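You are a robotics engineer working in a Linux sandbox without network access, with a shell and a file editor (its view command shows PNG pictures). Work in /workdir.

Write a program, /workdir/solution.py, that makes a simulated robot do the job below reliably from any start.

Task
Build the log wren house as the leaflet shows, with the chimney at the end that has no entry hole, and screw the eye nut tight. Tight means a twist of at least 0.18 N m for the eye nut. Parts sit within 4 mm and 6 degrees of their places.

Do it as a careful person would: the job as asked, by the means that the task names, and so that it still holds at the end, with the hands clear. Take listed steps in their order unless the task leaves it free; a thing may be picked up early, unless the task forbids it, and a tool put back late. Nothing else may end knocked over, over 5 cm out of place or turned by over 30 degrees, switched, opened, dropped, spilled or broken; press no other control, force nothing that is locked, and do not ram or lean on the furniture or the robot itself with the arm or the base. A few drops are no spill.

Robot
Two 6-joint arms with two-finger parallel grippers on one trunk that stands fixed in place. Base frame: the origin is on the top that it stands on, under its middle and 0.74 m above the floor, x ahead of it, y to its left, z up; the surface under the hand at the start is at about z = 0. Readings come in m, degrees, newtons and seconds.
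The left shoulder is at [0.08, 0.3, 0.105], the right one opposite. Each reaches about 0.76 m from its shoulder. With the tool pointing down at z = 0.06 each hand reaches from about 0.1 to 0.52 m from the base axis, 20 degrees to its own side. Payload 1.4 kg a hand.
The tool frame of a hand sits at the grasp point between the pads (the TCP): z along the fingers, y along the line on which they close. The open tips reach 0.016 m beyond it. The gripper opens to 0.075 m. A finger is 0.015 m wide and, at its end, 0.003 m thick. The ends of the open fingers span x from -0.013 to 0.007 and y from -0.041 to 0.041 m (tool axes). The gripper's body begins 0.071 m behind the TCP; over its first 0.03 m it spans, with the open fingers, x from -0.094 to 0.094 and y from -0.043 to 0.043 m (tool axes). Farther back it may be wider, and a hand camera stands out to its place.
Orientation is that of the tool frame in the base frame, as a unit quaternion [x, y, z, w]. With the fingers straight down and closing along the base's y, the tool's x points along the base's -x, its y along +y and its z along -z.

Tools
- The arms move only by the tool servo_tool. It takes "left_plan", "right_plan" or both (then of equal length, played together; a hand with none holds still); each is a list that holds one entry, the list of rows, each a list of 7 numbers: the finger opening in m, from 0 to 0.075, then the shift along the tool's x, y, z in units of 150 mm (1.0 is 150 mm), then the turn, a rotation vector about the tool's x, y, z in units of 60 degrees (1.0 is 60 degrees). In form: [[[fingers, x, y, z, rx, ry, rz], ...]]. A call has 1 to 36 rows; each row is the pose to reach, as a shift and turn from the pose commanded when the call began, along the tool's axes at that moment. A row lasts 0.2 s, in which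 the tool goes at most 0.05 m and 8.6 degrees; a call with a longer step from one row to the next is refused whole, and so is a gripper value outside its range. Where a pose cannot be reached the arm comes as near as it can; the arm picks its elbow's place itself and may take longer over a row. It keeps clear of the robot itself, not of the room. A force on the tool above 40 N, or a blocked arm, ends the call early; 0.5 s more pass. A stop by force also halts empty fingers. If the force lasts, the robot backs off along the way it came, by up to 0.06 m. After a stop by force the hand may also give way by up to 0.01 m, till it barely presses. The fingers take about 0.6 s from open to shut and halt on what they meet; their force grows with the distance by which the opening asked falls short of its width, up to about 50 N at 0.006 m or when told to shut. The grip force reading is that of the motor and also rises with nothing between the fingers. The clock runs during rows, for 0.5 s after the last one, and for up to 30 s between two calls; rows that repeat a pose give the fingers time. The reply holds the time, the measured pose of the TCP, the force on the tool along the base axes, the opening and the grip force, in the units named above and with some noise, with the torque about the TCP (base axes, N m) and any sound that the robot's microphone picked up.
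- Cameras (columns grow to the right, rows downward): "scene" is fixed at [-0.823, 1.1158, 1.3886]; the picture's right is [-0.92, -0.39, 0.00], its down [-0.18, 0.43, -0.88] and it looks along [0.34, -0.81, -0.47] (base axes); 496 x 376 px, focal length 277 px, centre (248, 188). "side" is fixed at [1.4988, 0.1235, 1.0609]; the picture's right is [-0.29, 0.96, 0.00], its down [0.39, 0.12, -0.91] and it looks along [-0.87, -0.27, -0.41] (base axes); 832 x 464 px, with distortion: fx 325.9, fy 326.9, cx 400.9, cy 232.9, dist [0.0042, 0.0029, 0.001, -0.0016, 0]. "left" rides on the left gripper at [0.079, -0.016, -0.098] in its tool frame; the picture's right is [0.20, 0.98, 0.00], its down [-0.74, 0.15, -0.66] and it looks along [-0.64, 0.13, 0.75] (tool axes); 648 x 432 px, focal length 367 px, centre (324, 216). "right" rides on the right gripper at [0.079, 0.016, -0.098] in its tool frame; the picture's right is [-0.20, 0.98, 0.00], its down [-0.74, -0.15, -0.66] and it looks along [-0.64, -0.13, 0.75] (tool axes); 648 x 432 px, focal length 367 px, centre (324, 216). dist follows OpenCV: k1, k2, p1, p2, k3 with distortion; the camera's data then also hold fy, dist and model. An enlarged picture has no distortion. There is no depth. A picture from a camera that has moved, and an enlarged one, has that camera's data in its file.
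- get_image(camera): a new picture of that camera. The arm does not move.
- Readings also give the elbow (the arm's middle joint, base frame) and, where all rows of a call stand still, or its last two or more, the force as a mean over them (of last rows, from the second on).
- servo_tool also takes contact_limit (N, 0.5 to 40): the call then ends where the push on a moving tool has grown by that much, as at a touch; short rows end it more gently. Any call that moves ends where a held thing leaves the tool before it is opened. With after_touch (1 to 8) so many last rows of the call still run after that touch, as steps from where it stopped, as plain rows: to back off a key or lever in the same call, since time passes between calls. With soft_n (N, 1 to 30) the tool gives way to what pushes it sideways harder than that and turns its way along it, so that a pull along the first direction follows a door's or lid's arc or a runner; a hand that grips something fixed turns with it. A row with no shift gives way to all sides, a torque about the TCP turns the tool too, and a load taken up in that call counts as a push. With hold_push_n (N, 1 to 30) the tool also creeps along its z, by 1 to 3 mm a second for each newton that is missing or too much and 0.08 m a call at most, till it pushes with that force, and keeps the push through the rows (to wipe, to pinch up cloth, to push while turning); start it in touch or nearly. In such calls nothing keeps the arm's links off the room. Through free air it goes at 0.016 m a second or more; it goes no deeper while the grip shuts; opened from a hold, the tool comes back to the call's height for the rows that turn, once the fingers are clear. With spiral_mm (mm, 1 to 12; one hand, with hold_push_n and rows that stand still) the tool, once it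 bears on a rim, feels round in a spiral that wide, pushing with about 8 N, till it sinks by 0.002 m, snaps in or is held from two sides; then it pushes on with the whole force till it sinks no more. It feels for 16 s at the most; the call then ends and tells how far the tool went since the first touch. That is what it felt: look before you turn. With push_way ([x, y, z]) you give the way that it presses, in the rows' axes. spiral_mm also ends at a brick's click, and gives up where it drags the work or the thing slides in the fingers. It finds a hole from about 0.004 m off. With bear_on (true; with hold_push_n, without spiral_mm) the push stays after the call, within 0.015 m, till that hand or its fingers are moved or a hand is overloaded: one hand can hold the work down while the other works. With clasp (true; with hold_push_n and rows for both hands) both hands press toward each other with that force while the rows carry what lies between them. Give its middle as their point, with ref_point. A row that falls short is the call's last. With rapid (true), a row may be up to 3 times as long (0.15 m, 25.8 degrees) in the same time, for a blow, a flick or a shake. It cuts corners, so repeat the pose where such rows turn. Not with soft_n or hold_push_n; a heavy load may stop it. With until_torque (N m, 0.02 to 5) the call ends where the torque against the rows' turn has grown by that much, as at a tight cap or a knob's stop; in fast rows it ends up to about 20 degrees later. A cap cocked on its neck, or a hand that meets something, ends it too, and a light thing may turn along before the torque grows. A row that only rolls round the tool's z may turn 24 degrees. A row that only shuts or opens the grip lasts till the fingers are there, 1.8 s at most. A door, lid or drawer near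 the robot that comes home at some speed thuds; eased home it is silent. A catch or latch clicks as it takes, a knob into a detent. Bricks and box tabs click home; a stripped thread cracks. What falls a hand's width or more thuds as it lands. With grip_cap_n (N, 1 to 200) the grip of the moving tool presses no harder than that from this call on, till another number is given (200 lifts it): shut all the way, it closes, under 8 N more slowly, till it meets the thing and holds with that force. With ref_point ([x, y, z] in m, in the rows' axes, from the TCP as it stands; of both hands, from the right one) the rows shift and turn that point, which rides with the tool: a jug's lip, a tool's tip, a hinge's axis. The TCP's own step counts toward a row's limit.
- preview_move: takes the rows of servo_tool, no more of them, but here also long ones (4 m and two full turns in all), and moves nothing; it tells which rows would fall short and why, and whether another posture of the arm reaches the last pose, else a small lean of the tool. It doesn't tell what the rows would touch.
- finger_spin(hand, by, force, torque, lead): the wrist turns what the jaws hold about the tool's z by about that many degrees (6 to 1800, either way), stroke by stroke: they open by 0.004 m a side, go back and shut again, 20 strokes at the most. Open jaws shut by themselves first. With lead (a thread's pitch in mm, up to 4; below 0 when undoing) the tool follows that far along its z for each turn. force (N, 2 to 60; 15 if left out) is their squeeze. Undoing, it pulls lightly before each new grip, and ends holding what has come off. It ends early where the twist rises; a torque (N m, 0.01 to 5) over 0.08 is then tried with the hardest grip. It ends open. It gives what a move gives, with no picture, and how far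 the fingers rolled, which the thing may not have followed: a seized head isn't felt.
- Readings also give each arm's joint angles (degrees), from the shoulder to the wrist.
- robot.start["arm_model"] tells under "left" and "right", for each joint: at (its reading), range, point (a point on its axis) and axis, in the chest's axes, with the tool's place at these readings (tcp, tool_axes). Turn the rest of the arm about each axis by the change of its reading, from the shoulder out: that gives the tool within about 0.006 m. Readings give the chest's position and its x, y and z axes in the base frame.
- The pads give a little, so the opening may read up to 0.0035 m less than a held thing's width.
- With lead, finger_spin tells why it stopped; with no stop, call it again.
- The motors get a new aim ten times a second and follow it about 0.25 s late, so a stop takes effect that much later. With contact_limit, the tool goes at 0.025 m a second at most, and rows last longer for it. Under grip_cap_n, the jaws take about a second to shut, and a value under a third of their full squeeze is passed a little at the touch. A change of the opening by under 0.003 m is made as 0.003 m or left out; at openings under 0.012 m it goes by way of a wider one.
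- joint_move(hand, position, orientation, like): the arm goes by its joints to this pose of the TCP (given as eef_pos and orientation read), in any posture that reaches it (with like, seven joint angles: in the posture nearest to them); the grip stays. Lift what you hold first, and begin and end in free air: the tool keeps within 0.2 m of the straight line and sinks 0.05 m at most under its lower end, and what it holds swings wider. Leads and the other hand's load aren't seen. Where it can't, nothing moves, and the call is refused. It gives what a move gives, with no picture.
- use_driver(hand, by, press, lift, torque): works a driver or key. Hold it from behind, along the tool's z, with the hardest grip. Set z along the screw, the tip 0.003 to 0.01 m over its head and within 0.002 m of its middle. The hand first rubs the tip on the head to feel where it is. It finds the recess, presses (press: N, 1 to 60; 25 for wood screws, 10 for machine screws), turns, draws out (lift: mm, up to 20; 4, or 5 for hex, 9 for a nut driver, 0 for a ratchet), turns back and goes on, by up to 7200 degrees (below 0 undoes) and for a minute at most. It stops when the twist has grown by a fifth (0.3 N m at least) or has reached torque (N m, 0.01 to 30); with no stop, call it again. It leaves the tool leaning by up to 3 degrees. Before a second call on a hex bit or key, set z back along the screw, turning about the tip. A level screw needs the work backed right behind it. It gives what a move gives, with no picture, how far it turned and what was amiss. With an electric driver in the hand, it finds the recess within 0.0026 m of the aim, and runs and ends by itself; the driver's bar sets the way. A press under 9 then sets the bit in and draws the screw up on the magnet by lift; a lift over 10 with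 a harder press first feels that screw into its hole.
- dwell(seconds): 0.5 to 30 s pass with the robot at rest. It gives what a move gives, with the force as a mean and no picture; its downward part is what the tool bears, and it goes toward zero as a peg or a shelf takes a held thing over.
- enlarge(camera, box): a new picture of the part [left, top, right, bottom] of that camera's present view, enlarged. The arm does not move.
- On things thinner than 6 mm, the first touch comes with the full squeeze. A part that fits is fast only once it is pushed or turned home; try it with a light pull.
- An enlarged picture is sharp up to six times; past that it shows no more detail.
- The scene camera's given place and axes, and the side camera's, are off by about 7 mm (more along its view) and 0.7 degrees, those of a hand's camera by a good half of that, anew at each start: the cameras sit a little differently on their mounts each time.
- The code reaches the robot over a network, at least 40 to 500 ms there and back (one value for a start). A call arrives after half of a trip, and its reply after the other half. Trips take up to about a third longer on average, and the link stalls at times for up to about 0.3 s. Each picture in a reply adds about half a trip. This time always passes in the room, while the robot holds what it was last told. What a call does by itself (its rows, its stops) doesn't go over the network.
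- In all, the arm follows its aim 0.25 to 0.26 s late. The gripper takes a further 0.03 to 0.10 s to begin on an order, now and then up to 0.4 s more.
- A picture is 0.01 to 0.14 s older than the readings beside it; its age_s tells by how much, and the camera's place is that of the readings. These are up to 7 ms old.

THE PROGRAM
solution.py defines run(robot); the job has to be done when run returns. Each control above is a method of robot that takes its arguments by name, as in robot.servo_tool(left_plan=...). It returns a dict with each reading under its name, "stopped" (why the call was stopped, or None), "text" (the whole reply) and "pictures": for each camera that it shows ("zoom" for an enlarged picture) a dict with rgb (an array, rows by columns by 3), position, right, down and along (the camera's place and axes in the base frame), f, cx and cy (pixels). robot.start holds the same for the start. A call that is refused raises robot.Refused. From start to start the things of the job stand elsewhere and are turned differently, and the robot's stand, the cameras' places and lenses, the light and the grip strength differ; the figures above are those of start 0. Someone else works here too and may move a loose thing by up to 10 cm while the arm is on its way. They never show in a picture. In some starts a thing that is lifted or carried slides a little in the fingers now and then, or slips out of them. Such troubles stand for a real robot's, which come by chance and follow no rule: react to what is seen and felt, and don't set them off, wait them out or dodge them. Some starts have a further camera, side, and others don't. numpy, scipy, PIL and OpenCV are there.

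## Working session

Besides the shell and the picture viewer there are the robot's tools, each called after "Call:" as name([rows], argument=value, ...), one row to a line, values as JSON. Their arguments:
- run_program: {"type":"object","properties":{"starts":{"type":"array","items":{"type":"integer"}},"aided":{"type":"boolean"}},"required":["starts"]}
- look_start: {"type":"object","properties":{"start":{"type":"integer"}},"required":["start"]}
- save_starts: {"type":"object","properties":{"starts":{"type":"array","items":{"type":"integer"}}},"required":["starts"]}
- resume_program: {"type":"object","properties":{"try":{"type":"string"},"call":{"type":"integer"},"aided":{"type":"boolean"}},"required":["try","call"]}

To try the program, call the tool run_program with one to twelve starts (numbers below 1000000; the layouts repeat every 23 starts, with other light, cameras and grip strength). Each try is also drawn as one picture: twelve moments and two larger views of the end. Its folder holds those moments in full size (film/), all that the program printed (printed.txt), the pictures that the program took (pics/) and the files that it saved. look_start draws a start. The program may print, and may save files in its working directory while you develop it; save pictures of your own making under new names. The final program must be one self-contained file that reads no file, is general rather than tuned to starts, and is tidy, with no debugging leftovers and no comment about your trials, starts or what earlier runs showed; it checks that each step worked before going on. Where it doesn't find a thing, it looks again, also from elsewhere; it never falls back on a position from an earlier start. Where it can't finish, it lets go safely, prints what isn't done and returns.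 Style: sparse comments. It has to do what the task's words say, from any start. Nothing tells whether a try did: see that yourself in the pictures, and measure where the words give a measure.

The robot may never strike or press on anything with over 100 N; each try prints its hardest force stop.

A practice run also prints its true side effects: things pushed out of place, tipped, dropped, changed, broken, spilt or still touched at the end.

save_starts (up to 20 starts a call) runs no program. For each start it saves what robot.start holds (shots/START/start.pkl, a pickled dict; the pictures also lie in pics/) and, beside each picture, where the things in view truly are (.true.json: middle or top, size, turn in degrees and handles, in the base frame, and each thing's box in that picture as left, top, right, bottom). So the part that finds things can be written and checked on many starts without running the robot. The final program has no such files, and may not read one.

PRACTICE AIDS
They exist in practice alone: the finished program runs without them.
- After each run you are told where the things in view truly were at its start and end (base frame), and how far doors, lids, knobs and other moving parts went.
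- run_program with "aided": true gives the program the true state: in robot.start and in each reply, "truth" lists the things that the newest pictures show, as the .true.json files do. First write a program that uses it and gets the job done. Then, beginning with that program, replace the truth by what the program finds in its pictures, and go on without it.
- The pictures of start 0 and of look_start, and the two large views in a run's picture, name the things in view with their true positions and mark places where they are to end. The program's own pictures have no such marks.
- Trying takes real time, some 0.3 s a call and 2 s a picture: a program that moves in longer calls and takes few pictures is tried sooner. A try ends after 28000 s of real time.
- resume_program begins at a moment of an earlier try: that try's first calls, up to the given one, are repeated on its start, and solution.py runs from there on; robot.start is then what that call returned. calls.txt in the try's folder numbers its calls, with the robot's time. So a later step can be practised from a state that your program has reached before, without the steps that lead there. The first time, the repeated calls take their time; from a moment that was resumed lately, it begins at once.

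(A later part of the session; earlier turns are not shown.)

```bash
cd /workdir; cat src/g_task.py
```

```text
# ---------------------------------------------------------------- grasps

def pinches(width, points, leans, turns=(0, 180), slants=((0, 0, 0),), sides=(0,), depth=7, best=0, extra=0, spare=16):
    """Grasps of a part (mm, degrees) from some of its sides.

    A hand that comes in slanted (rolled, twisted or off the middle) rights the part as it shuts."""
    for point, side, yaw, lean, (roll, twist, off) in itertools.product(points, sides, turns, leans, slants):
        G = frame(DOWN @ about(1, lean * DEG)) @ shift(-MM, 0, (depth - 14) * MM)
        at = shift(np.array(point) * MM) @ frame(about(0, side * DEG) @ about(2, yaw * DEG))
        reach = at @ frame(about(0, roll * DEG)) @ G @ flat(0, off * MM, twist * DEG)
        cost = (abs(lean) + abs(point[0] * math.cos(yaw * DEG) + best)) / 30 + (abs(roll) + abs(twist)) / 5
        wider = 0.7 * abs(roll) + 0.3 * abs(twist) + 2 * max(abs(off) - 4, 0)
        openings = np.minimum((width + spare + np.array([0, wider])) * MM, OPEN)
        yield at @ G, reach, cost + extra + 1.5 * abs(off) ** 0.5, width * MM, *openings


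def wedge_pinches():
    """A gable that lies on its face is taken between its foot and a slope."""
    for end, side in itertools.product((1, -1), (90, -90)):
        yaw = 90 - end * 90 - end * side / 90 * 17.5
        yield from pinches(50.6, [(26 * end, 0, 22.5)], WIDE, [yaw], ROLLS, [side], depth=4, extra=3)


class Hold:
    """How deep a kind of part sits in its place, from how high it is lowered, and its grasps.

    Only those of the first group serve to fit it; the others are for moving it about."""

    def __init__(self, engage, rise, fitting, *others):
        self.engage, self.rise, fitting = engage * MM, rise * MM, list(fitting)
        columns = map(np.array, zip(*itertools.chain(fitting, *others)))
        self.grasps, self.reaches, self.costs, self.widths, self.releases, self.openings = columns
        self.unfit = np.where(np.arange(len(self.costs)) < len(fitting), 0, np.inf)
        self.slanted = np.where(np.abs(self.grasps - self.reaches).max((1, 2)) < 1e-9, 0, np.inf)


def along(xs, y=0, z=0):
    return [(s * x, y, z) for x in xs for s in ((1, -1) if x else (1,))]


LIFT = 45 * MM
STEEP, WIDE, FOUR = range(-30, 31, 10), range(-42, 43, 7), (0, 90, 180, 270)
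LEVEL = [s * lean for s in (1, -1) for lean in range(83, 133, 7)]
ROLLS = [(roll, 0, 0) for roll in (0, 8, -8, 16, -16, 24, -24)]
NUDGES = [(0, twist, off) for twist in (0, 18, -18) for off in (0, 4, -4, 13, -13)]
GABLE_HOLD = Hold(5.5, 34, pinches(20.5, [(0, 0, 50), *along([16], z=44)], WIDE, slants=ROLLS), wedge_pinches())
HOLDS = dict(
    log=Hold(5.4, 28, pinches(20.7, along([0, 12, 26]), STEEP, best=12),
             pinches(21, along([0, 30, 73]), WIDE[::2], slants=[ROLLS[0], *ROLLS[3:5], *NUDGES[1:3]],
                     sides=(0, 45, -45, 90, -90), depth=5, extra=2)),
    plain=GABLE_HOLD, entry=GABLE_HOLD,
    roof=Hold(11, 26, pinches(13.5, along([0, 18], z=16), STEEP),
              pinches(13.5, along([0, 30], z=16), WIDE, slants=ROLLS[:5], extra=3),
              *[pinches(5.6, along([0, 70], 45 * s, 2.8), range(-60, 61, 15), sides=[-90 * s], extra=3)
                for s in (1, -1)]),
    ridge=Hold(22, 42, pinches(41.2, along([0, 15, 35, 60], z=12), WIDE),
               pinches(9.7, [(58, 0, 27)], WIDE, FOUR, depth=4, extra=7),
               pinches(41.2, along([0, 35, 70], z=7), WIDE, slants=ROLLS[:5], sides=(0, 180), extra=3),
               *[pinches(19.1, along([0, 35], 15 * s, 9.5), WIDE, slants=ROLLS[:5], sides=[-90 * s], extra=3)
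                 for s in (1, -1)]),
    chimney=Hold(12, 28, pinches(24.3, [(0, 0, 22)], WIDE, FOUR, NUDGES),
                 pinches(24.3, [(0, 0, 22)], [49, 56, -49, -56] + LEVEL, FOUR, NUDGES[:5], depth=5, extra=1),
                 pinches(24.3, [(0, 0, 7)], LEVEL, FOUR, depth=3, extra=3)),
    nut=Hold(4.4, 25, pinches(21, [(0, 0, 3)], (-83, -88), (90, 270), depth=3.5, spare=28),
             pinches(21, [(0, 0, 4.5)], [-69, -76, 69, 76] + LEVEL, (90, 270), NUDGES, depth=4),
             pinches(21, [(0, 0, 4.5)], LEVEL, (75, 105, 255, 285), NUDGES[::5], depth=3, extra=2, spare=13),
             pinches(33, [(0, 0, 26.45)], WIDE[::2], (60, 90, 120, 240, 270, 300), sides=(90, -90), depth=2.5, extra=6),
             pinches(6.2, [(0, 0, 38)], WIDE, depth=5, extra=4)))


# ---------------------------------------------------------------- choosing how to move a part

class Planner(Survey):
    doubt = 0.0

    def rate(self, arm, body, tools, rise, opening, care=1):
        """Cost of having the tool at these poses and risen from them; infinite where the arm or the room forbids."""
        Q = arm.model.joints(tools), arm.model.joints(shift(rise) @ tools)
        free = np.minimum(leeway(arm.side, Q[0]), leeway(arm.side, Q[1]))
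        cost, i = np.full(len(free), np.inf), np.flatnonzero(free > 1.5 * DEG)
        if len(i):
            room = np.minimum(*[self.room(arm, q[i], opening, skip=[body], alone=True) for q in Q])
            strain = 1.5 * np.exp(-free[i] / (5 * DEG)) + 0.15 * np.abs(Q[0][i, 5]) + 2 * np.maximum(0, 55 * DEG - Q[0][i, 2])
            cost[i] = np.where(room > 0.5 * MM, care * strain + 3 * np.exp(-np.abs(room) / (2.5 * MM)), np.inf)
        return cost

    def taking(self, arm, body, pose, further):
        """Cost of each grasp for taking a part up from a pose, added to its further cost."""
        hold = HOLDS[body.kind]
        cost = further + hold.costs + self.random.random(len(hold.costs)) * self.doubt
        for opening in np.unique(hold.openings[np.isfinite(cost)]):
            i = (hold.openings == opening) & np.isfinite(cost)
            cost[i] += self.rate(arm, body, pose @ hold.reaches[i], LIFT * EZ, opening)
        return cost

    def setting(self, arm, body, pose, rise, further, care=1):
        """Cost of each grasp for setting a part down at a pose, added to its further cost."""
        hold = HOLDS[body.kind]
        cost = further + np.zeros(len(hold.costs))
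        for opening in np.unique(hold.releases[np.isfinite(cost)]):
            i = (hold.releases == opening) & np.isfinite(cost)
            grasps, each = np.unique(hold.grasps[i], axis=0, return_inverse=True)
            cost[i] += self.rate(arm, body, pose @ grasps, rise, opening, care)[each.ravel()]
        return cost

    def elbow_room(self, body, poses):
        """How far a part at these poses stays from where the house will stand; a small one needs more."""
        points = put(inv(self.base.pose) @ poses, body.shape.balls[::2])
        return SHAPES["site"].distance(points, 0.1).min(-1) - (43 * MM if body.shape.radius < 0.05 else 0)

    def spots(self, body, count, lying=None):
        """Poses in which a part can lie on a free patch of the table."""
        x, y, yaw = self.random.uniform((0.12, -0.34, -math.pi), (0.52, 0.34, math.pi), (40 * count, 3)).T
        poses = flat(x, y, yaw) @ resting(body.kind, *(lying or RESTS[body.kind][0]))
        points = put(poses, body.shape.balls[::2])
        room = np.minimum(self.table.sides(points[..., 1]).min(1) - 0.03, self.elbow_room(body, poses))
        for other in self.standing() + self.fixtures:
            if other is not body:
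                room = np.minimum(room, other.shape.distance(put(inv(other.pose), points), 0.04).min(1))
        order = np.argsort(-np.minimum(room, 0.035), kind="stable")[:count]
        return poses[order[room[order] > 12 * MM]]

    def meeting(self, giver, body, start, end, count=30000):
        """The best way for a hand to pass a part to the other one: its cost, both grasps and the part's pose."""
        hold, taker, back = HOLDS[body.kind], self.arms[-giver.side], shift(0, 0, -LIFT)
        if not (np.isfinite(start).any() and np.isfinite(end).any()):
            return np.inf, None, None, None
        g, k = (self.random.choice(len(c), count, p=unit(np.exp(-c / 5)) ** 2) for c in (start, end))
        poses = frame(Rotation.from_quat(self.random.normal(size=(count, 4))).as_matrix(),
                      self.random.uniform((0.2, -0.2, 0.12), (0.46, 0.2, 0.3), (count, 3)))
        Q = np.array([arm.model.joints(poses @ hold.grasps[i] @ T) for arm, i in ((giver, g), (taker, k))
                      for T in (np.eye(4), back)])
        free = np.minimum(leeway(giver.side, Q[:2]), leeway(taker.side, Q[2:])).min(0)
        cost, best = start[g] + end[k] + 3 * np.exp(-free / (8 * DEG)), (np.inf, None, None, None)
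        for i in np.flatnonzero(free > 5 * DEG)[:500]:
            if cost[i] < best[0]:
                wide = hold.releases[g[i]], hold.openings[k[i]]
                (a, ra), (b, rb) = giver.balls(Q[:2, i], wide[0]), taker.balls(Q[2:, i], wide[1])
                clear = min(apart(a, ra, b[0], rb).min(), apart(b, rb, a[0], ra).min())
                total = cost[i] + 6 * math.exp(-abs(clear) / (8 * MM))
                if clear > 5 * MM and total < best[0] and all(
                        self.room(arm, q, w, put(inv(hold.grasps[j]), body.shape.balls), [body], True).min() > 1.5 * ROOM
                        for arm, q, w, j in ((giver, Q[:2, i], wide[0], g[i]), (taker, Q[2:, i], wide[1], k[i]))):
                    best = total, g[i], k[i], poses[i]
        return best

    def plan(self, parts, aims, aside=False):
        """The best part, arm and grasp, the other hand's grasp and meeting place if need be, and where to take it.

        That is one of the aims, or a spot from which they are easier to get to."""
        hold, arms, plans = HOLDS[parts[0].kind], list(self.arms.values()), [(np.inf,)]
        goals = {arm: [(aim, self.setting(arm, parts[0], aim(), hold.rise * aim()[:3, 2], hold.unfit, 2)) for aim in aims]
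                 for arm in arms}
        ends = {arm: np.min([cost for _, cost in goals[arm]], axis=0) if aims else hold.unfit for arm in arms}

        def cheapest(options, k):
            return min(options, key=lambda option: option[1][k])[0]

        for body, arm in itertools.product([] if aside else parts, arms):
            cost = self.taking(arm, body, body.pose, ends[arm])
            plans.append((cost.min(), body, arm, cost.argmin(), None, cheapest(goals[arm], cost.argmin())))
        for body in parts if min(p[0] for p in plans) > 9 else ():
            starts = {arm: self.taking(arm, body, body.pose, 0) for arm in arms}
            onward = {arm: [] if aside else list(goals[arm]) for arm in arms}
            for spot in self.spots(body, 60) if np.isfinite(list(starts.values())).any() else ():
                later = min(self.taking(arm, body, spot, end).min() for arm, end in ends.items())
                for arm, start in starts.items() if later < np.inf else ():
                    cost = 0.5 * self.setting(arm, body, spot, LIFT * EZ, np.where(start < np.inf, 0, hold.unfit)) + later + 2
                    onward[arm].append((spot, cost + 4))
                    cost = cost + 0.5 * start
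                    plans.append((cost.min(), body, arm, cost.argmin(), None, spot))
            for giver, taker in (arms, arms[::-1]) if min(p[0] for p in plans) > 18 else ():
                end = np.min([cost for _, cost in onward[taker]] + [hold.unfit + np.inf], axis=0) + hold.costs + hold.slanted
                cost, g, k, pose = self.meeting(giver, body, starts[giver], end)
                if cost < np.inf:
                    plans.append((0.5 * cost + 12, body, giver, g, (k, pose), cheapest(onward[taker], k)))
        best = min(plans, key=lambda p: p[0])
        note("log", "cost", best[0])
        if best[0] == np.inf:
            raise NoWay(f"no grasp takes the {parts[0].kind} to its place")
        return best[1:]


# ---------------------------------------------------------------- handling parts

class Hands(Planner):
    def park(self, arm):
        self.travel(arm, arm.model.joints(frame(DOWN, (0.27, 0.36 * arm.side, 0.14))))

    def go(self, arm, T, width=None):
        """Travels to a pose; the other arm makes way if it has to."""
        goal = arm.model.joints(T)
        if leeway(arm.side, goal) < -4 * DEG:
            raise Setback("a pose is out of reach")
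        room, alone = (self.room(arm, goal[None], OPEN, arm.load(), alone=alone)[0] for alone in (False, True))
        if room < min(alone, 2 * ROOM):
            self.park(self.arms[-arm.side])
        try:
            self.travel(arm, goal, width)
        except NoWay:
            self.park(self.arms[-arm.side])
            self.travel(arm, goal, width)

    def clasp(self, arm, body, k, pose, way):
        """Comes in along a way and shuts the fingers on a part; gives its pose in the hand, or None on a miss."""
        hold = HOLDS[body.kind]
        tool = pose @ hold.reaches[k]
        self.grip(arm, hold.openings[k])
        self.line(arm, shift(8 * MM * way) @ tool, step=15 * MM, hold=1)
        arm.learn()
        self.line(arm, tool, step=4 * MM, hold=1)
        held = inv(arm.pose()) @ tool @ inv(hold.grasps[k])
        self.grip(arm, 0.0, hold=1)
        note("log", "grip", body.kind, arm.opening * 1e3, (held - inv(hold.grasps[k]))[:3, 3] * 1e3)
        if abs(arm.opening + MM - hold.widths[k]) < 4 * MM + 0.05 * hold.widths[k]:
            return held
        self.grip(arm, hold.openings[k])
        self.line(arm, shift(LIFT * way) @ tool, step=12 * MM, hold=1)
        return None

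    def regard(self, arm):
        """Finds how a part has come to sit in the hand."""
        body, view, tries = arm.held, self.shoot(arm, self.stances()), []
        for attempt in range(12):
            slide = self.random.normal(size=6) * (6 * MM, 0, 3 * MM, 0, 12 * DEG, 0) * min(attempt, 1)
            guess = Body(body.kind, nudge(slide) @ body.pose, arm.side)
            guess.pinch(3, 4)
            others = [b for b in self.bodies if b is not body]
            tries.append((agreement(fit([view], [guess], [guess.var], others, (6, 2.5, 1.2))), guess.pose))
            if tries[-1][0] > 0.6:
                break
        score, pose = max(tries, key=lambda t: t[0])
        body.set(pose if score > 0.4 else body.pose)
        note("measure", self, [view], [body], [], {body: score})

    def pick(self, arm, body, k):
        self.go(arm, shift(LIFT * EZ) @ body.pose @ HOLDS[body.kind].reaches[k], OPEN)
        before = body.pose
        if self.review(arm)[1].get(body, 0) < 0.45 or gap(before, body.pose)[0] > 9 * MM:
            self.lose(body)
        if self.lead is not None:
            raise Setback("a part is not where it was")
        held = self.clasp(arm, body, k, body.pose, EZ)
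        if held is None:
            self.lose(body)
            raise Setback("the grip missed")
        arm.take(body, k, held)
        self.line(arm, shift(LIFT * EZ) @ arm.pose(arm.goal), step=15 * MM, hold=1)
        arm.learn(0.1)
        self.regard(arm)

    def hand_over(self, giver, k, pose):
        body, taker, back = giver.held, self.arms[-giver.side], shift(0, 0, -LIFT)
        hold = HOLDS[body.kind]
        self.go(giver, pose @ hold.grasps[giver.grasp])
        self.regard(giver)
        hover = taker.model.joints(giver.pose() @ body.pose @ hold.grasps[k] @ back)
        if leeway(taker.side, hover) < 0:
            raise Setback("the hands cannot meet")
        self.travel(taker, hover, OPEN)
        body.loosen(4, 2.5)
        if self.measure([self.shoot(taker, self.stances())], [body], reaches=(9, 5, 2.5, 1.2))[body] < 0.45:
            raise Setback("the other hand does not see the part")
        held = self.clasp(taker, body, k, giver.pose() @ body.pose, -taker.pose()[:3, 2])
        if held is None:
            raise Setback("the other hand missed the part")
        giver.held = None
        taker.take(body, k, held)
        self.grip(giver, hold.releases[giver.grasp], hold=2)
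        self.line(giver, giver.pose(giver.goal) @ back, step=10 * MM, hold=1)
        self.park(giver)
        self.regard(taker)

    def release(self, arm, rise):
        body, pose = arm.let_go(), arm.pose()
        self.line(arm, pose, width=HOLDS[body.kind].releases[arm.grasp], hold=3)
        self.line(arm, shift(rise) @ pose, step=12 * MM, hold=2)
        arm.learn(0.1)

    def set_down(self, arm, spot):
        body = arm.held
        self.go(arm, shift(LIFT * EZ) @ spot @ inv(body.pose))
        self.review(arm)
        self.regard(arm)
        self.line(arm, *[shift(0, 0, z * MM) @ spot @ inv(body.pose) for z in (8, -3)], step=8 * MM, hold=1)
        self.release(arm, LIFT * EZ)
        body.set(spot)
        self.review(arm)

    def unload(self, arm):
        """Lays a held part on the table in whatever way its grasp allows."""
        body = arm.held
        only = np.where(np.arange(len(HOLDS[body.kind].costs)) == arm.grasp, 0, np.inf)
        for roll, pitch in RESTS[body.kind]:
            spots = [T for s in (1, -1) for T in self.spots(body, 30, (s * roll, pitch))]
            costs = [self.setting(arm, body, T, LIFT * EZ, only).min() for T in spots]
            if np.isfinite(costs).any():
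                return self.set_down(arm, spots[np.argmin(costs + self.random.random(len(costs)) * self.doubt)])
        raise Setback(f"there is no room to lay the {body.kind} down")

    def recover(self):
        """Gets both hands empty and clear of things after a setback."""
        for arm in self.arms.values():
            if arm.slipped:
                self.lose(arm.let_go())
        for arm in sorted(self.arms.values(), key=lambda a: a is not self.mover):
            if arm.held is None and arm.width < 0.02:
                self.grip(arm, max(float(arm.opening) + 16 * MM, 0.036), hold=2)
            if self.room(arm, arm.q[None], arm.opening, arm.load())[0] < ROOM:
                self.withdraw(arm, 30 * MM)
        for arm in self.arms.values():
            if arm.held is not None:
                self.regard(arm)
                self.unload(arm)
```

```bash
cd /workdir; cat src/h_house.py
```

```text
# ---------------------------------------------------------------- building

COURSE, NUT_ON_ROD = 11.48 * MM, 175.6 * MM
STEPS = ["the walls"] * 12 + ["the gables"] * 2 + ["the roof boards"] * 2 + ["the ridge", "the chimney", "the eye nut"]


class Builder(Hands):
    def __init__(self, robot):
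        super().__init__(robot)
        self.clearings, self.drift = [2, 4, 6, 9, 12], np.zeros(2)

    def marks(self):
        """The house so far, each part free to have shifted within its play."""
        for body in self.built:
            body.loosen([0.5, 0.5, 0.15], [0.6 if body.kind in ("plain", "entry") else 0.15, 0.15, 0.3])
        self.base.loosen([0.5, 0.5, 0.01], [0.01, 0.01, 0.2])
        return [self.cleats, self.base, *self.built]

    def inspect(self, arm, body, touching=False):
        """Where both cameras show a part to be among those of the house, and how sure that is."""
        other, stances = self.arms[-arm.side], self.stances(0.35 if touching else 0.1)
        points = put(body.state(stances)[0], body.shape.balls)
        views = [self.shoot(arm, stances), self.shoot(other, stances, np.r_[points, points - 25 * MM * EZ])]
        score = self.measure(views, [body], self.marks(), (4, 2.2, 1.2), learn=not touching)[body]
        return body.state(stances)[0], score

    def watch(self, arm, body, keep=True):
        """Has the other hand's camera look at a part from the side."""
        points = put(body.state(self.stances())[0], body.shape.balls)
        near = 0.16 + 0.7 * body.shape.radius
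        return any(self.face(self.arms[-arm.side], points, (near, near + more), rise, [body], keep)
                   for more, rise in ((0.1, (12, 40)), (0.2, (0, 60))))

    def lower(self, arm, target):
        """Rehearses the way down until it ends right over the place, then presses on; tells if the hand sank."""
        body = arm.held
        engage = HOLDS[body.kind].engage

        def tool(height):
            return target @ shift(*-self.drift, height) @ inv(body.pose)

        def error():
            return (inv(target) @ arm.pose() @ body.pose)[:3, 3]

        for _ in range(3):
            self.line(arm, tool(engage + 12 * MM), tool(engage + 2 * MM), step=5 * MM, hold=1)
            miss = error()[:2]
            note("log", "  rehearse", error() * 1e3, rotvec(inv(target) @ arm.pose() @ body.pose) / DEG, (arm.q - arm.goal) / DEG, self.drift * 1e3)
            if np.abs(miss).max() < 0.8 * MM:
                break
            self.rehearsals = min(self.rehearsals + 1, 3)
            self.drift = self.drift + miss / (self.rehearsals + 0.5)
        self.line(arm, tool(engage - 10 * MM), step=4 * MM, hold=1)
        note("log", "  peck", error() * 1e3, rotvec(inv(target) @ arm.pose() @ body.pose) / DEG, (arm.q - arm.goal) / DEG)
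        if error()[2] > engage - (2.5 if engage < 6 * MM else 5) * MM:
            return False
        if engage > 6 * MM:
            self.line(arm, tool(-5 * MM), step=4 * MM, hold=1)
            note("log", "  down", error() * 1e3)
        return True

    def sits(self, body, T, target, allowance=0.0):
        """Whether both ends of a part at T are in their place; the limit eases a little after setbacks."""
        ends = np.outer((1, -1), EX) * min(0.055, body.shape.high[0]) * (body.kind != "nut")
        miss = put(inv(target) @ T, ends) - ends
        angle = math.acos(min(T[:3, 2] @ target[:3, 2], 1)) if body.kind == "nut" else gap(T, target)[1]
        note("log", "  misfit", miss.ravel() * 1e3, rotvec(inv(target) @ T) / DEG)
        worst = max(np.abs(miss * (1.3, 1.3, 1.5)).max() / MM, 0.7 * angle / DEG)
        return worst < 3.3 + allowance + min(0.3 * self.doubt, 1.5)

    def place(self, arm, aim):
        body, target = arm.held, aim()
        rise = HOLDS[body.kind].rise * target[:3, 2]
        self.go(arm, shift(rise) @ target @ inv(body.pose))
        self.drift, self.rehearsals = np.zeros(2), 0
        for attempt in range(12):
            if attempt % 4 == 0:
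                self.watch(arm, body, keep=not attempt)
            body.pinch(2.5, 3)
            if self.inspect(arm, body)[1] < 0.5:
                self.regard(arm)
                body.pinch(2.5, 3)
                self.inspect(arm, body)
            offset = min(max(attempt - 2, 0) * 0.3, 1.5) * MM * about(2, 2.4 * attempt)[0]
            if self.lower(arm, aim() @ shift(offset)):
                body.pinch(2, 3)
                if self.sits(body, self.inspect(arm, body, touching=True)[0], aim(), 0.3):
                    break
            hover = shift(0.8 * rise) @ aim() @ inv(body.pose)
            self.line(arm, shift(0.8 * rise) @ arm.pose(), hover, step=8 * MM, hold=2)
            arm.learn(0.1)
        else:
            self.shaken = True
            raise Setback(f"the {body.kind} would not go in")
        body.askew = True
        self.release(arm, rise)
        for look in range(3):
            body.set(aim(), 1.5, 1.5)
            T, score = self.inspect(arm, body)
            note("log", "PLACED", body.kind, attempt, score, body.pose[:3, 3] * 1e3)
            if self.sits(body, T, aim()) and score > 0.4:
                return self.accept(body, aim)
            self.watch(arm, body, keep=False)
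        if score < 0.5:
            self.lose(body)
        raise Setback(f"the {body.kind} does not sit")

    def accept(self, body, aim):
        body.askew, body.aim, self.doubt = False, aim, 0.0
        self.built.append(body)

    def wall(self, course, sign, flip):
        """Place of a log or gable: by the plan, drawn toward the notches of the logs below."""
        spot = (sign * 0.055, 0, math.pi / 2 + flip) if course % 2 else (0, sign * 0.055, flip)
        T = self.base.pose @ flat(*spot, DIM["sill_z"] * MM + min(course, 6) * COURSE)
        if course == 1:
            return T
        notches = np.array([put(inv(T) @ b.pose, (s * 0.055, 0, 0)) for s in (1, -1)
                            for b in self.built[2 * course - 4:2 * course - 2]])
        a, b = (notches[norm(notches[:, :2] - (s * 0.055, 0)).argmin()] for s in (1, -1))
        return T @ flat(*(0.7 * (a + b)[:2] / 2), 0.7 * (a - b)[1] / 0.11)

    def slope(self, sign, flip):
        """Place of a roof board, on the gables' pegs."""
        pitch = math.atan2(DIM["apex"] - DIM["eave"], DIM["gable_l"])
        feet = [put(turn(EY * s * pitch), EX * s * DIM["peg_s"] * MM) + EZ * DIM["apex"] * MM for s in (1, -1)]
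        gables = sorted(self.built[12:14], key=lambda b: b.pose[0, 3])
        near, far = (max(put(b.pose, feet), key=lambda p: sign * p[1]) for b in gables)
        heading = math.atan2((far - near)[1], (far - near)[0])
        return flat(*((near + far) / 2)[:2], heading, (near + far)[2] / 2) @ turn(-EX * sign * pitch) @ flat(0, 0, flip)

    def crest(self):
        near, far = sorted((put(b.pose, EZ * DIM["apex"] * MM) for b in self.built[12:14]), key=lambda p: p[0])
        heading = math.atan2((far - near)[1], (far - near)[0])
        return flat(*self.base.pose[:2, 3], heading, (near + far)[2] / 2 + (9.1 - DIM["ridge_v"]) * MM)

    def flue(self, yaw):
        return self.built[16].pose @ flat(DIM["stub_x"] * MM, 0, yaw, DIM["ridge_h"] * MM)

    def rod(self, yaw):
        return self.base.pose @ flat(0, 0, yaw, NUT_ON_ROD)

    def vacancies(self, n):
        """What the leaflet asks for after n parts: kinds of part, each with a function that gives its place."""
        flips = (0, math.pi)
        if n < 14:
            wanted = [("log" if n < 12 else "plain" if s > 0 else "entry", partial(self.wall, n // 2 + 1, s, f))
                      for s in (1, -1) for f in flips]
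        elif n < 16:
            wanted = [("roof", partial(self.slope, s, f)) for s in (1, -1) for f in flips]
        elif n == 16:
            wanted = [("ridge", self.crest)]
        elif n == 17:
            wanted = [("chimney", partial(self.flue, yaw * DEG)) for yaw in FOUR]
        else:
            wanted = [("nut", partial(self.rod, yaw * DEG)) for yaw in range(0, 360, 15)]
        return [(kind, aim) for kind, aim in wanted if all(gap(aim(), b.pose)[0] > 9 * MM for b in self.built[-1:])]

    def audit(self):
        """Looks the house over from both sides; what has come out of place is taken off the list of built parts."""
        points, views = put(self.built[-1].pose, self.built[-1].shape.balls), []
        points = np.r_[points, 2 * self.base.pose[:3, 3] * (1, 1, 0) + points * (-1, -1, 1)]
        for _ in range(2):
            views += self.glance(points, (0.24, 0.34), (25, 60), views)
        top = self.built[-4:]
        for body in top:
            body.loosen(2, 2)
        edges = fit(views, top, [b.var for b in top], [b for b in self.bodies if b not in top], (5, 2.5, 1.2)) if views else []
        note("measure", self, views, top, [], {b: agreement(edges, b) for b in top})
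        gone = [b for b in top if agreement(edges, b) < 0.35 and sum(e.count for e in edges if e.body is b) > 80]
        moved = [b for b in top if b.kind != "nut" and not self.sits(b, b.pose, b.aim(), 2.0)]
        if gone or moved:
            first = min(map(self.built.index, gone + moved))
            for body in self.built[first:]:
                body.askew = True
            del self.built[first:]
        for body in gone:
            self.lose(body)
        self.shaken = False

    def move(self, body, arm, k, meeting, goal):
        note("plan", self, body, arm, k, goal, meeting)
        self.pick(arm, body, k)
        if meeting is not None:
            self.hand_over(arm, *meeting)
            arm = self.arms[-arm.side]
        if callable(goal):
            self.place(arm, goal)
        else:
            self.set_down(arm, goal)

    def cramped(self):
        """The loose parts that the house will have made hard to take when their turn comes."""
        future = copy.copy(self)
        future.built, future.bodies = list(self.built), [b for b in self.bodies if b in self.built or b.kind != "log"]
        for n in range(len(self.built), len(STEPS)):
            kind, aim = future.vacancies(n)[0]
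            for body in [b for b in future.loose() if b.kind == kind][:1]:
                now, then = (min(rig.taking(arm, body, body.pose, 0).min() for arm in self.arms.values())
                             for rig in (self, future))
                if then > max(now + 2, 8):
                    yield body
                future.bodies.remove(body)
            future.built.append(Body(kind, aim()))
            future.bodies.append(future.built[-1])

    def clear_site(self):
        """Moves a cramped part to a better spot, if there is one yet."""
        for body in self.cramped():
            try:
                plan = self.plan([body], [], aside=True)
            except NoWay:
                continue
            return self.move(*plan)

    def advance(self):
        """Takes one more part to its place, or a step nearer to it."""
        if self.missing and (self.lead is not None or self.doubt):
            self.search()
        if self.shaken and self.built:
            return self.audit()
        wanted, loose = self.vacancies(len(self.built)), self.loose()
        astray = sorted((b for b in loose if b.askew), key=lambda b: put(b.pose, b.shape.middle)[2])
        for body, (kind, aim) in itertools.product(astray, wanted):
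            if body.kind == kind and self.sits(body, body.pose, aim()):
                return self.accept(body, aim)
        if astray:
            aims = [aim for kind, aim in wanted if kind == astray[-1].kind and len(astray) == 1]
            return self.move(*self.plan(astray[-1:], aims, aside=not aims))
        if self.clearings and len(self.built) >= self.clearings[0]:
            del self.clearings[0]
            return self.clear_site()
        kinds = [kind for kind, _ in wanted if any(b.kind == kind for b in loose)]
        if not kinds:
            raise Setback(f"no {wanted[0][0]} is to be found")
        kind = kinds[int(self.doubt) % 2 * -1]
        self.move(*self.plan([b for b in loose if b.kind == kind], [aim for w, aim in wanted if w == kind]))


# ---------------------------------------------------------------- the eye nut

EYE_TOP, FORK_END = 39.9 * MM, 108 * DEG
TIGHT, TIGHT_READING = 0.33, 0.45
EYE_GRASPS = Hold(0, 25, pinches(6.2, [(0, 0, DIM["ring_z"])], (-60, -50, -40, 40, 50, 60), depth=3, spare=18))


class Job(Builder):
    tight, upset, setbacks = False, False, 0

    def play_left(self, nut):
        """The gap between the nut and the ridge."""
        return nut.pose[2, 3] - put(self.built[16].pose, EZ * DIM["ridge_h"] * MM)[2]

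    def sight_nut(self, arm, nut, sure=True):
        """Finds the nut's height and heading; it tries other headings where the expected one fits badly."""
        stances, others, tries = self.stances(0.2), [b for b in self.bodies if b is not nut], []
        view = self.shoot(arm, stances, put(nut.pose, box(70, 70, (-20, 55)) * MM))
        for yaw in np.array([0, 20, -20, 40, -40, 60, -60, 80, -80]) * DEG:
            guess = Body("nut", nut.pose @ flat(0, 0, yaw))
            guess.loosen([1.5, 1.5, 1], [0.5, 0.5, 10])
            tries.append((agreement(fit([view], [guess], [guess.var], others, (4, 2.2, 1.2))), guess.pose))
            if sure and tries[-1][0] > 0.65:
                break
        score, pose = max(tries, key=lambda t: t[0])
        nut.set(flat(*pose[:2, 3], yaw_of(pose), pose[2, 3]))
        note("measure", self, [view], [nut], [], {nut: score})
        note("log", "NUT seen", nut.pose[:3, 3] * 1e3, yaw_of(nut.pose) / DEG, "gap", self.play_left(nut) * 1e3, len(tries))
        if score < 0.4:
            self.shaken = True
            raise Setback("the nut is not seen on its rod")

    def fork(self, arm, nut, rolls, lift=0.0):
        """Tool poses astride the top of the eye, leaning outward no more than the wrist needs."""
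        top = shift(nut.pose[:3, 3] + (EYE_TOP + lift) * EZ) @ flat(0, 0, self.bearing(arm, nut))
        T = top @ frame(about(1, -np.arange(0, 36, 0.25) * DEG) @ DOWN) @ flat(0, 0, np.reshape(rolls, (-1, 1)))
        T = T @ shift(3 * MM, 0, -3 * MM)
        return T[np.arange(len(T)), (leeway(arm.side, arm.model.joints(T)) > 2 * DEG).argmax(1)]

    def bearing(self, arm, nut):
        return math.atan2(nut.pose[1, 3] - 0.3 * arm.side, nut.pose[0, 3] - 0.06)

    def run_down(self, nut):
        """Twirls the nut down its thread between half-open fingers until it resists."""
        arm, hover = self.arms[1 if nut.pose[1, 3] > 0 else -1], 22 * MM

        def aligned():
            return wrap(self.bearing(arm, nut) - yaw_of(nut.pose) + FORK_END - math.pi / 2, math.pi) - FORK_END + math.pi / 2

        def sweep(a, b):
            rolls = np.linspace(a, b, int(abs(b - a) / (6.5 * DEG)) + 2)
            self.play(arm, arm.joints(self.fork(arm, nut, rolls)), hold=1)

        self.park(self.arms[-arm.side])
        roll = aligned()
        self.go(arm, self.fork(arm, nut, roll, hover)[0], 0.046)
        self.sight_nut(arm, nut, sure=False)
        self.line(arm, self.fork(arm, nut, roll)[0], step=8 * MM, hold=1)
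        resists = False
        for _ in range(20):
            sweep(roll, aligned())
            self.grip(arm, 0.012, hold=2)
            for start, roll in itertools.pairwise(np.linspace(aligned(), FORK_END, 3)):
                sweep(start, roll)
                resists = arm.squeeze > 4.5
                note("log", "NUT fork", roll / DEG, arm.squeeze, arm.torque)
                if resists:
                    break
            nut.set(flat(*nut.pose[:2, 3], self.bearing(arm, nut) - roll + 15 * DEG, nut.pose[2, 3] - 0.4 * MM))
            self.grip(arm, 0.046, hold=1)
            self.sight_nut(arm, nut)
            if resists:
                break
        self.line(arm, self.fork(arm, nut, roll, hover)[0], step=8 * MM, hold=1)

    def wrench(self, nut):
        """One stroke with a firm grip on the eye; tells if the twist came up to tight."""
        up, steps, choices = shift(EYE_GRASPS.rise * EZ), flat(0, 0, np.arange(10, -150, -10) * DEG), []
        for arm, (G, cost) in itertools.product(self.arms.values(), zip(EYE_GRASPS.grasps, EYE_GRASPS.costs)):
            free = np.isfinite(self.rate(arm, nut, nut.pose @ steps @ G, up[:3, 3], EYE_GRASPS.openings[0]))
            count = np.argmin(np.r_[free, False])
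            choices.append((count - cost / 2 - self.random.random() * self.doubt, count, arm, G))
        _, count, arm, G = max(choices, key=lambda c: c[0])
        if count < 4:
            raise Setback("the eye nut is out of reach")
        self.park(self.arms[-arm.side])
        self.go(arm, up @ nut.pose @ steps[0] @ G, EYE_GRASPS.openings[0])
        self.sight_nut(arm, nut, sure=False)
        self.line(arm, up @ nut.pose @ steps[0] @ G, up @ nut.pose @ G, step=8 * MM, hold=1)
        wanted = max(arm.torque[2] + TIGHT, TIGHT_READING)
        note("log", "NUT idle", arm.name, count, arm.torque)
        self.line(arm, nut.pose @ G, step=6 * MM, hold=1)
        self.grip(arm, 0.0, hold=1)
        gripped, tight = 3.5 * MM < arm.opening < 8 * MM, False
        start, held = nut.pose, inv(arm.pose()) @ nut.pose
        for step in steps[2:count] if gripped else ():
            self.line(arm, start @ step @ G, step=8 * MM, hold=1)
            nut.set(flat(*start[:2, 3], yaw_of(arm.pose() @ held), start[2, 3]))
            twist = arm.torque[2]
            note("log", "NUT turn", yaw_of(step) / DEG, yaw_of(inv(start) @ nut.pose) / DEG, arm.torque, arm.opening * 1e3)
            if twist > wanted - 0.03:
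                self.call("dwell", seconds=0.5)
                tight = (twist + arm.torque[2]) / 2 > wanted
                note("log", "NUT dwell", arm.torque)
                if tight:
                    break
        self.grip(arm, EYE_GRASPS.openings[0], hold=1)
        self.line(arm, up @ nut.pose @ G, step=8 * MM, hold=1)
        self.sight_nut(arm, nut)
        return tight

    def screw(self):
        nut = self.built[-1]
        if self.play_left(nut) > 1.5 * MM:
            self.run_down(nut)
        for _ in range(8):
            if self.wrench(nut):
                self.tight = self.play_left(nut) < 2 * MM
                break
        if not self.tight:
            raise Setback("the eye nut does not come tight")

    def work(self):
        """Goes on to the end, starting afresh after each setback until too many come in a row."""
        while not self.tight:
            try:
                if self.upset:
                    self.recover()
                    self.upset = False
                if not self.ready:
                    self.survey()
                elif len(self.built) < len(STEPS) or self.shaken:
                    self.advance()
                else:
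                    self.screw()
                note("checkpoint", self)
            except (Setback, self.robot.Refused) as trouble:
                note("log", "SETBACK", trouble)
                self.upset, self.doubt, self.setbacks = True, self.doubt + 1, self.setbacks + 1
                if self.doubt > 10 or self.setbacks > 45:
                    raise

    def finish(self):
        """Lets go of what is held and takes both hands away from the house."""
        for step in (self.recover, *[partial(self.park, arm) for arm in self.arms.values()] * 2):
            try:
                step()
            except (Setback, self.robot.Refused) as trouble:
                print("While clearing the hands:", trouble)


def run(robot):
    job = Job(robot)
    try:
        job.work()
    except (Setback, robot.Refused) as trouble:
        print("Stopped:", trouble)
    job.finish()
    undone = [*dict.fromkeys(STEPS[len(job.built):]), *([] if job.tight else ["tightening the eye nut"])]
    print("Not done: " + ", ".join(undone) if undone else "The house is built and the eye nut is tight.")
```

```bash
cd /workdir; cat dev/lib.py dev/mk.py dev/build.py dev/show.py dev/sum.py dev/ed.py dev/f.sh
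```

```text
import os
os.environ['OMP_NUM_THREADS']=os.environ['OPENBLAS_NUM_THREADS']='1'
import glob,pickle,sys,time,copy,traceback
STATE=dict(calls=0,fits=0,log=None,clock=0,save=False)
def fmt(a):
    return ' '.join(f'{x:.2f}' if isinstance(x,(float,np.floating)) or (isinstance(x,np.ndarray) and x.ndim==0) else str(x) for x in a)
def say(*a):
    t=f"[{STATE['calls']} {STATE['clock']:.0f}s] "+fmt(a)
    if STATE['log']:print(t,file=STATE['log'],flush=True)
    else:print(t)
def note(what,*a):
    if what=='call':
        STATE['calls']+=1;STATE['clock']=a[2].get('clock',STATE['clock']);STATE['reply']=a[2] if 'clock' in a[2] else STATE.get('reply')
        if 'truth' in a[2]:STATE['truth']=a[2]['truth']
        if a[2].get('stopped'):say('STOPPED',a[0],a[2]['stopped'])
        for l in a[2].get('text','').split('\n'):
            if l and not l.startswith(('clock','left_','right_','chest','head pan','left joints','right joints','stops so far','stopped in row')) and 'clock' in a[2]:say('  TEXT',l[:200])
    elif what=='log':
        if not str(a[0]).startswith(('  guess','   settle','sight','fingers')) or STATE['calls']>45:say(*a)
    elif what=='plan':
        job,b,arm,k,aim,meeting=a;G=HOLDS[b.kind].reaches[k];T=aim() if callable(aim) else aim;job.robot.shut=HOLDS[b.kind].widths[k]-.001
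        if meeting:say('RELAY',b.kind,arm.name,meeting[1][:3,3]*1e3,rotvec(meeting[1])/DEG,meeting[0],HOLDS[b.kind].grasps[meeting[0]][:3,3]*1e3)
        say('PLAN' if callable(aim) else 'DETOUR',len(job.built),b.kind,b.pose[:3,3],arm.name,G[:3,3]*1e3,'lean',math.acos(-G[2,2])/DEG,'roll',math.asin(G[2,1])/DEG,T[:3,3]*1e3,arm.model.joints(T@HOLDS[b.kind].grasps[k])/DEG)
    elif what=='checkpoint':
        if STATE['save']:checkpoint(a[0])
    elif what=='search':
        if STATE['save']:dump((a[0],pack(a[1]),STATE.get('truth')),f"search{STATE['calls']}.pkl")
    elif what=='views':
        if STATE['save']:dump(a,'survey.pkl')
    elif what=='measure':
        rig,views,loose,marks,scores=a;STATE['fits']+=1;k=STATE['calls']
        say(' fit',*[f"{b.kind} {scores[b]:.2f} d={b.var.x[:3]*1e3} {b.var.x[3:]/DEG}" for b in loose[:2]],'|'+' '.join(f'{scores[b]:.2f}' for b in loose[2:]),*([f'marks {np.mean([scores[b] for b in marks]):.2f}']+[f'{views[0].stances[v.side].slack.x/DEG}' for v in views[:2]] if marks else []))
        if STATE['save']:
            dump((pack(views),loose,marks,rig.bodies),f'fit{k}.pkl')
def pack(views):
    W=[]
    for v in views:
        w=copy.copy(v);w.rgb=cv2.imencode('.jpg',v.rgb,[cv2.IMWRITE_JPEG_QUALITY,96])[1];W.append(w)
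    return W
def unpack(W):
    for w in W:w.rgb=cv2.imdecode(w.rgb,1)
    return W
for _f in sorted(glob.glob(os.environ.get('SRC','/workdir/src')+'/*.py')):
    exec(compile(open(_f).read(),_f,'exec'))
sys.path.insert(0,'/workdir/dev')
from sheet import sheet
np.set_printoptions(precision=2,suppress=True,linewidth=200)
class P(pickle.Pickler):
    def persistent_id(s,o):
        if isinstance(o,Shape):return next(k for k,v in SHAPES.items() if v is o)
        if o is STATE.get('robot',s) or type(o).__name__=='Fake':return 'robot'
        if getattr(o,'__name__','')=='<lambda>':return 'robot'
class U(pickle.Unpickler):
    def persistent_load(s,k):return STATE.get('robot') if k=='robot' else SHAPES[k]
def dump(o,f):
    with open(f,'wb') as h:P(h).dump(o)
def undump(f):return U(open(f,'rb')).load()
def loadfit(run,k):
    W,loose,marks,bodies=undump(glob.glob(f'/workdir/runs/{run}*')[0]+f'/fit{k}.pkl')
    for w in W:w.rgb=cv2.imdecode(w.rgb,1)
    return W,loose,marks,bodies
def begin(robot):STATE.update(robot=robot,log=open('log.txt','w'),save=True)
def checkpoint(job):dump((job,STATE['calls']),f"ck{STATE['calls']}.pkl");say('CHECKPOINT cpu',time.process_time())
def restore(run,k):
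    job,STATE['calls']=undump(glob.glob(f'/workdir/runs/{run}*')[0]+f'/ck{k}.pkl');return job
def draw(view,bodies,others=(),up=1,edges=None):
    im=cv2.resize(view.rgb,None,fx=up,fy=up,interpolation=cv2.INTER_CUBIC) if up!=1 else view.rgb.copy()
    bl=Blockers(view,[*bodies,*others])
    for b in bodies:
        e=Edges(view,b,bl,1.2*MM,limit=2000)
        if not e.count: continue
        a=e.agreement()
        for p,k in zip((e.uv+.5)*up-.5,a):
            cv2.circle(im,tuple(np.round(p*16).astype(int).tolist()),12,(0,255,0) if k>.3 else (0,120,255),-1,cv2.LINE_AA,4)
    return im
def readq(side,r):
    a=np.delete(r[('left','right')[side<0]+'_joint angles'],2)*DEG
    return np.array([-side*a[0],a[1],a[2],a[3],side*(a[4]-math.pi/2),-side*a[5]])
def known1(job):
    for s,x in pickle.load(open('/workdir/dev/cal1f.pkl','rb')).items():job.arms[s].model.var.x=x
    job.bodies=[Body(k,p) for k,p in pickle.load(open('/workdir/dev/scene1.pkl','rb'))[0]]
    job.fixtures.append(Body('leaflet',flat(.6028,.055,-3.7*DEG)))
"""mk.py NAME [body]: dev solution.py on a snapshot of src."""
import sys,shutil
name=sys.argv[1];shutil.rmtree(f'/workdir/snap/{name}',ignore_errors=True);shutil.copytree('/workdir/src',f'/workdir/snap/{name}')
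body=sys.argv[2] if len(sys.argv)>2 else 'lib.run(robot)'
open('/workdir/solution.py','w').write(f'''import sys,os;sys.path.insert(0,'/workdir/dev');os.environ['SRC']='/workdir/snap/{name}'
import lib
from lib import *
def run(robot):
    begin(robot)
    try:
        {body}
    except Exception: say(traceback.format_exc())
''')
"""Concatenates src into a self-contained solution.py without the note() calls, and lints it."""
import ast,glob,sys,re
text='\n\n\n'.join(open(f).read().strip('\n') for f in sorted(glob.glob('/workdir/src/*.py')))+'\n'
drop=set()
for n in ast.walk(ast.parse(text)):
    if isinstance(n,ast.Expr) and isinstance(n.value,ast.Call) and getattr(n.value.func,'id','')=='note':drop|=set(range(n.lineno-1,n.end_lineno))
text='\n'.join(l for i,l in enumerate(text.split('\n')) if i not in drop);text=re.sub(r'\n{4,}','\n\n\n',text)
tree=ast.parse(text)
for f in ast.walk(tree):
    if isinstance(f,ast.FunctionDef):
        st={n.id for n in ast.walk(f) if isinstance(n,ast.Name) and isinstance(n.ctx,ast.Store)}|{a.arg for a in f.args.args}
        ld={n.id for n in ast.walk(f) if isinstance(n,ast.Name) and isinstance(n.ctx,ast.Load)}
        for v in st-ld-{'_','self'}:print('unused',f.name,v)
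words=re.findall(r'\w+',text)
for n in ast.walk(tree):
    name=n.name if isinstance(n,(ast.FunctionDef,ast.ClassDef)) else n.id if isinstance(n,ast.Name) and n.id.isupper() else n.attr if isinstance(n,ast.Attribute) and isinstance(n.ctx,ast.Store) else None
    if name and words.count(name)<2:print('once',name)
long=[i+1 for i,l in enumerate(text.split('\n')) if len(l)>120];print(len(text.split('\n')),'lines; long:',len(long),long[:60])
open(sys.argv[1] if len(sys.argv)>1 else '/workdir/solution.py','w').write(text)
from lib import *
run=sys.argv[1];ims=[];lab=[];raw='raw' in sys.argv
for k in sys.argv[2:]:
    if not k.isdigit():continue
    W,loose,marks,bodies=loadfit(run,k)
    for w in W[:4]:
        ims.append(w.rgb if raw else draw(w,[*loose,*marks],[b for b in bodies if b not in loose and b not in marks]));lab.append(k)
sheet(ims,'/workdir/v/a.png',3 if len(ims)>4 else 2,1 if len(ims)>4 else 1.3,lab)
import sys,re,glob
import numpy as np
for d in sorted(glob.glob(f'/workdir/runs/{sys.argv[1]}*')):
    print('==',d[14:]);L=open(d+'/log.txt').read().split('\n');reh=pk=0;on=False;last=''
    for l in L:
        on=on or 'CHECKPOINT' in l or len(sys.argv)>2
        if not on:
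            if re.search('Traceback|Error|Setback',l):print(l[:170])
            continue
        if 'rehearse' in l:reh+=1
        elif 'peck' in l:pk+=1
        elif ' PLAN ' in l:last=re.sub(r' +',' ',l);reh=pk=0;last=' '.join(last.split(' ')[3:5])+(' L' if 'left' in l else ' R')
        elif 'PLACED' in l:print(f"{last} r{reh}p{pk} {l.split()[5]}{l.split()[0]}]",end='; ')
        elif re.search('SETBACK|LOST|STOPPED|DETOUR|RELAY|FOUND|TEXT|Error|NUT dwell',l):print('\n  ',re.sub(' +',' ',l)[:130],end='')
    print('\n  end',[l for l in L if l.startswith('[')][-1][:14])
def sub(f,a,b):
    f='/workdir/src/'+f if '/' not in f else f
    s=open(f).read();assert s.count(a)==1,(f,s.count(a),a);open(f,'w').write(s.replace(a,b))
def between(f,a,b,new):
    f='/workdir/src/'+f if '/' not in f else f
    s=open(f).read();i=s.index(a);j=s.index(b,i) if b else len(s);open(f,'w').write(s[:i]+new+s[j:])
f () 
{ 
    awk -v a=$2 -v b=$3 '{k=substr($1,2)+0} k>=a&&k<=b' runs/037_start$1/log.txt | sed 's/  */ /g; s/\[ /[/g; s/ \]/]/g' | grep -v -E "cost|CHECK" | cut -c1-${4:-140}
}
```

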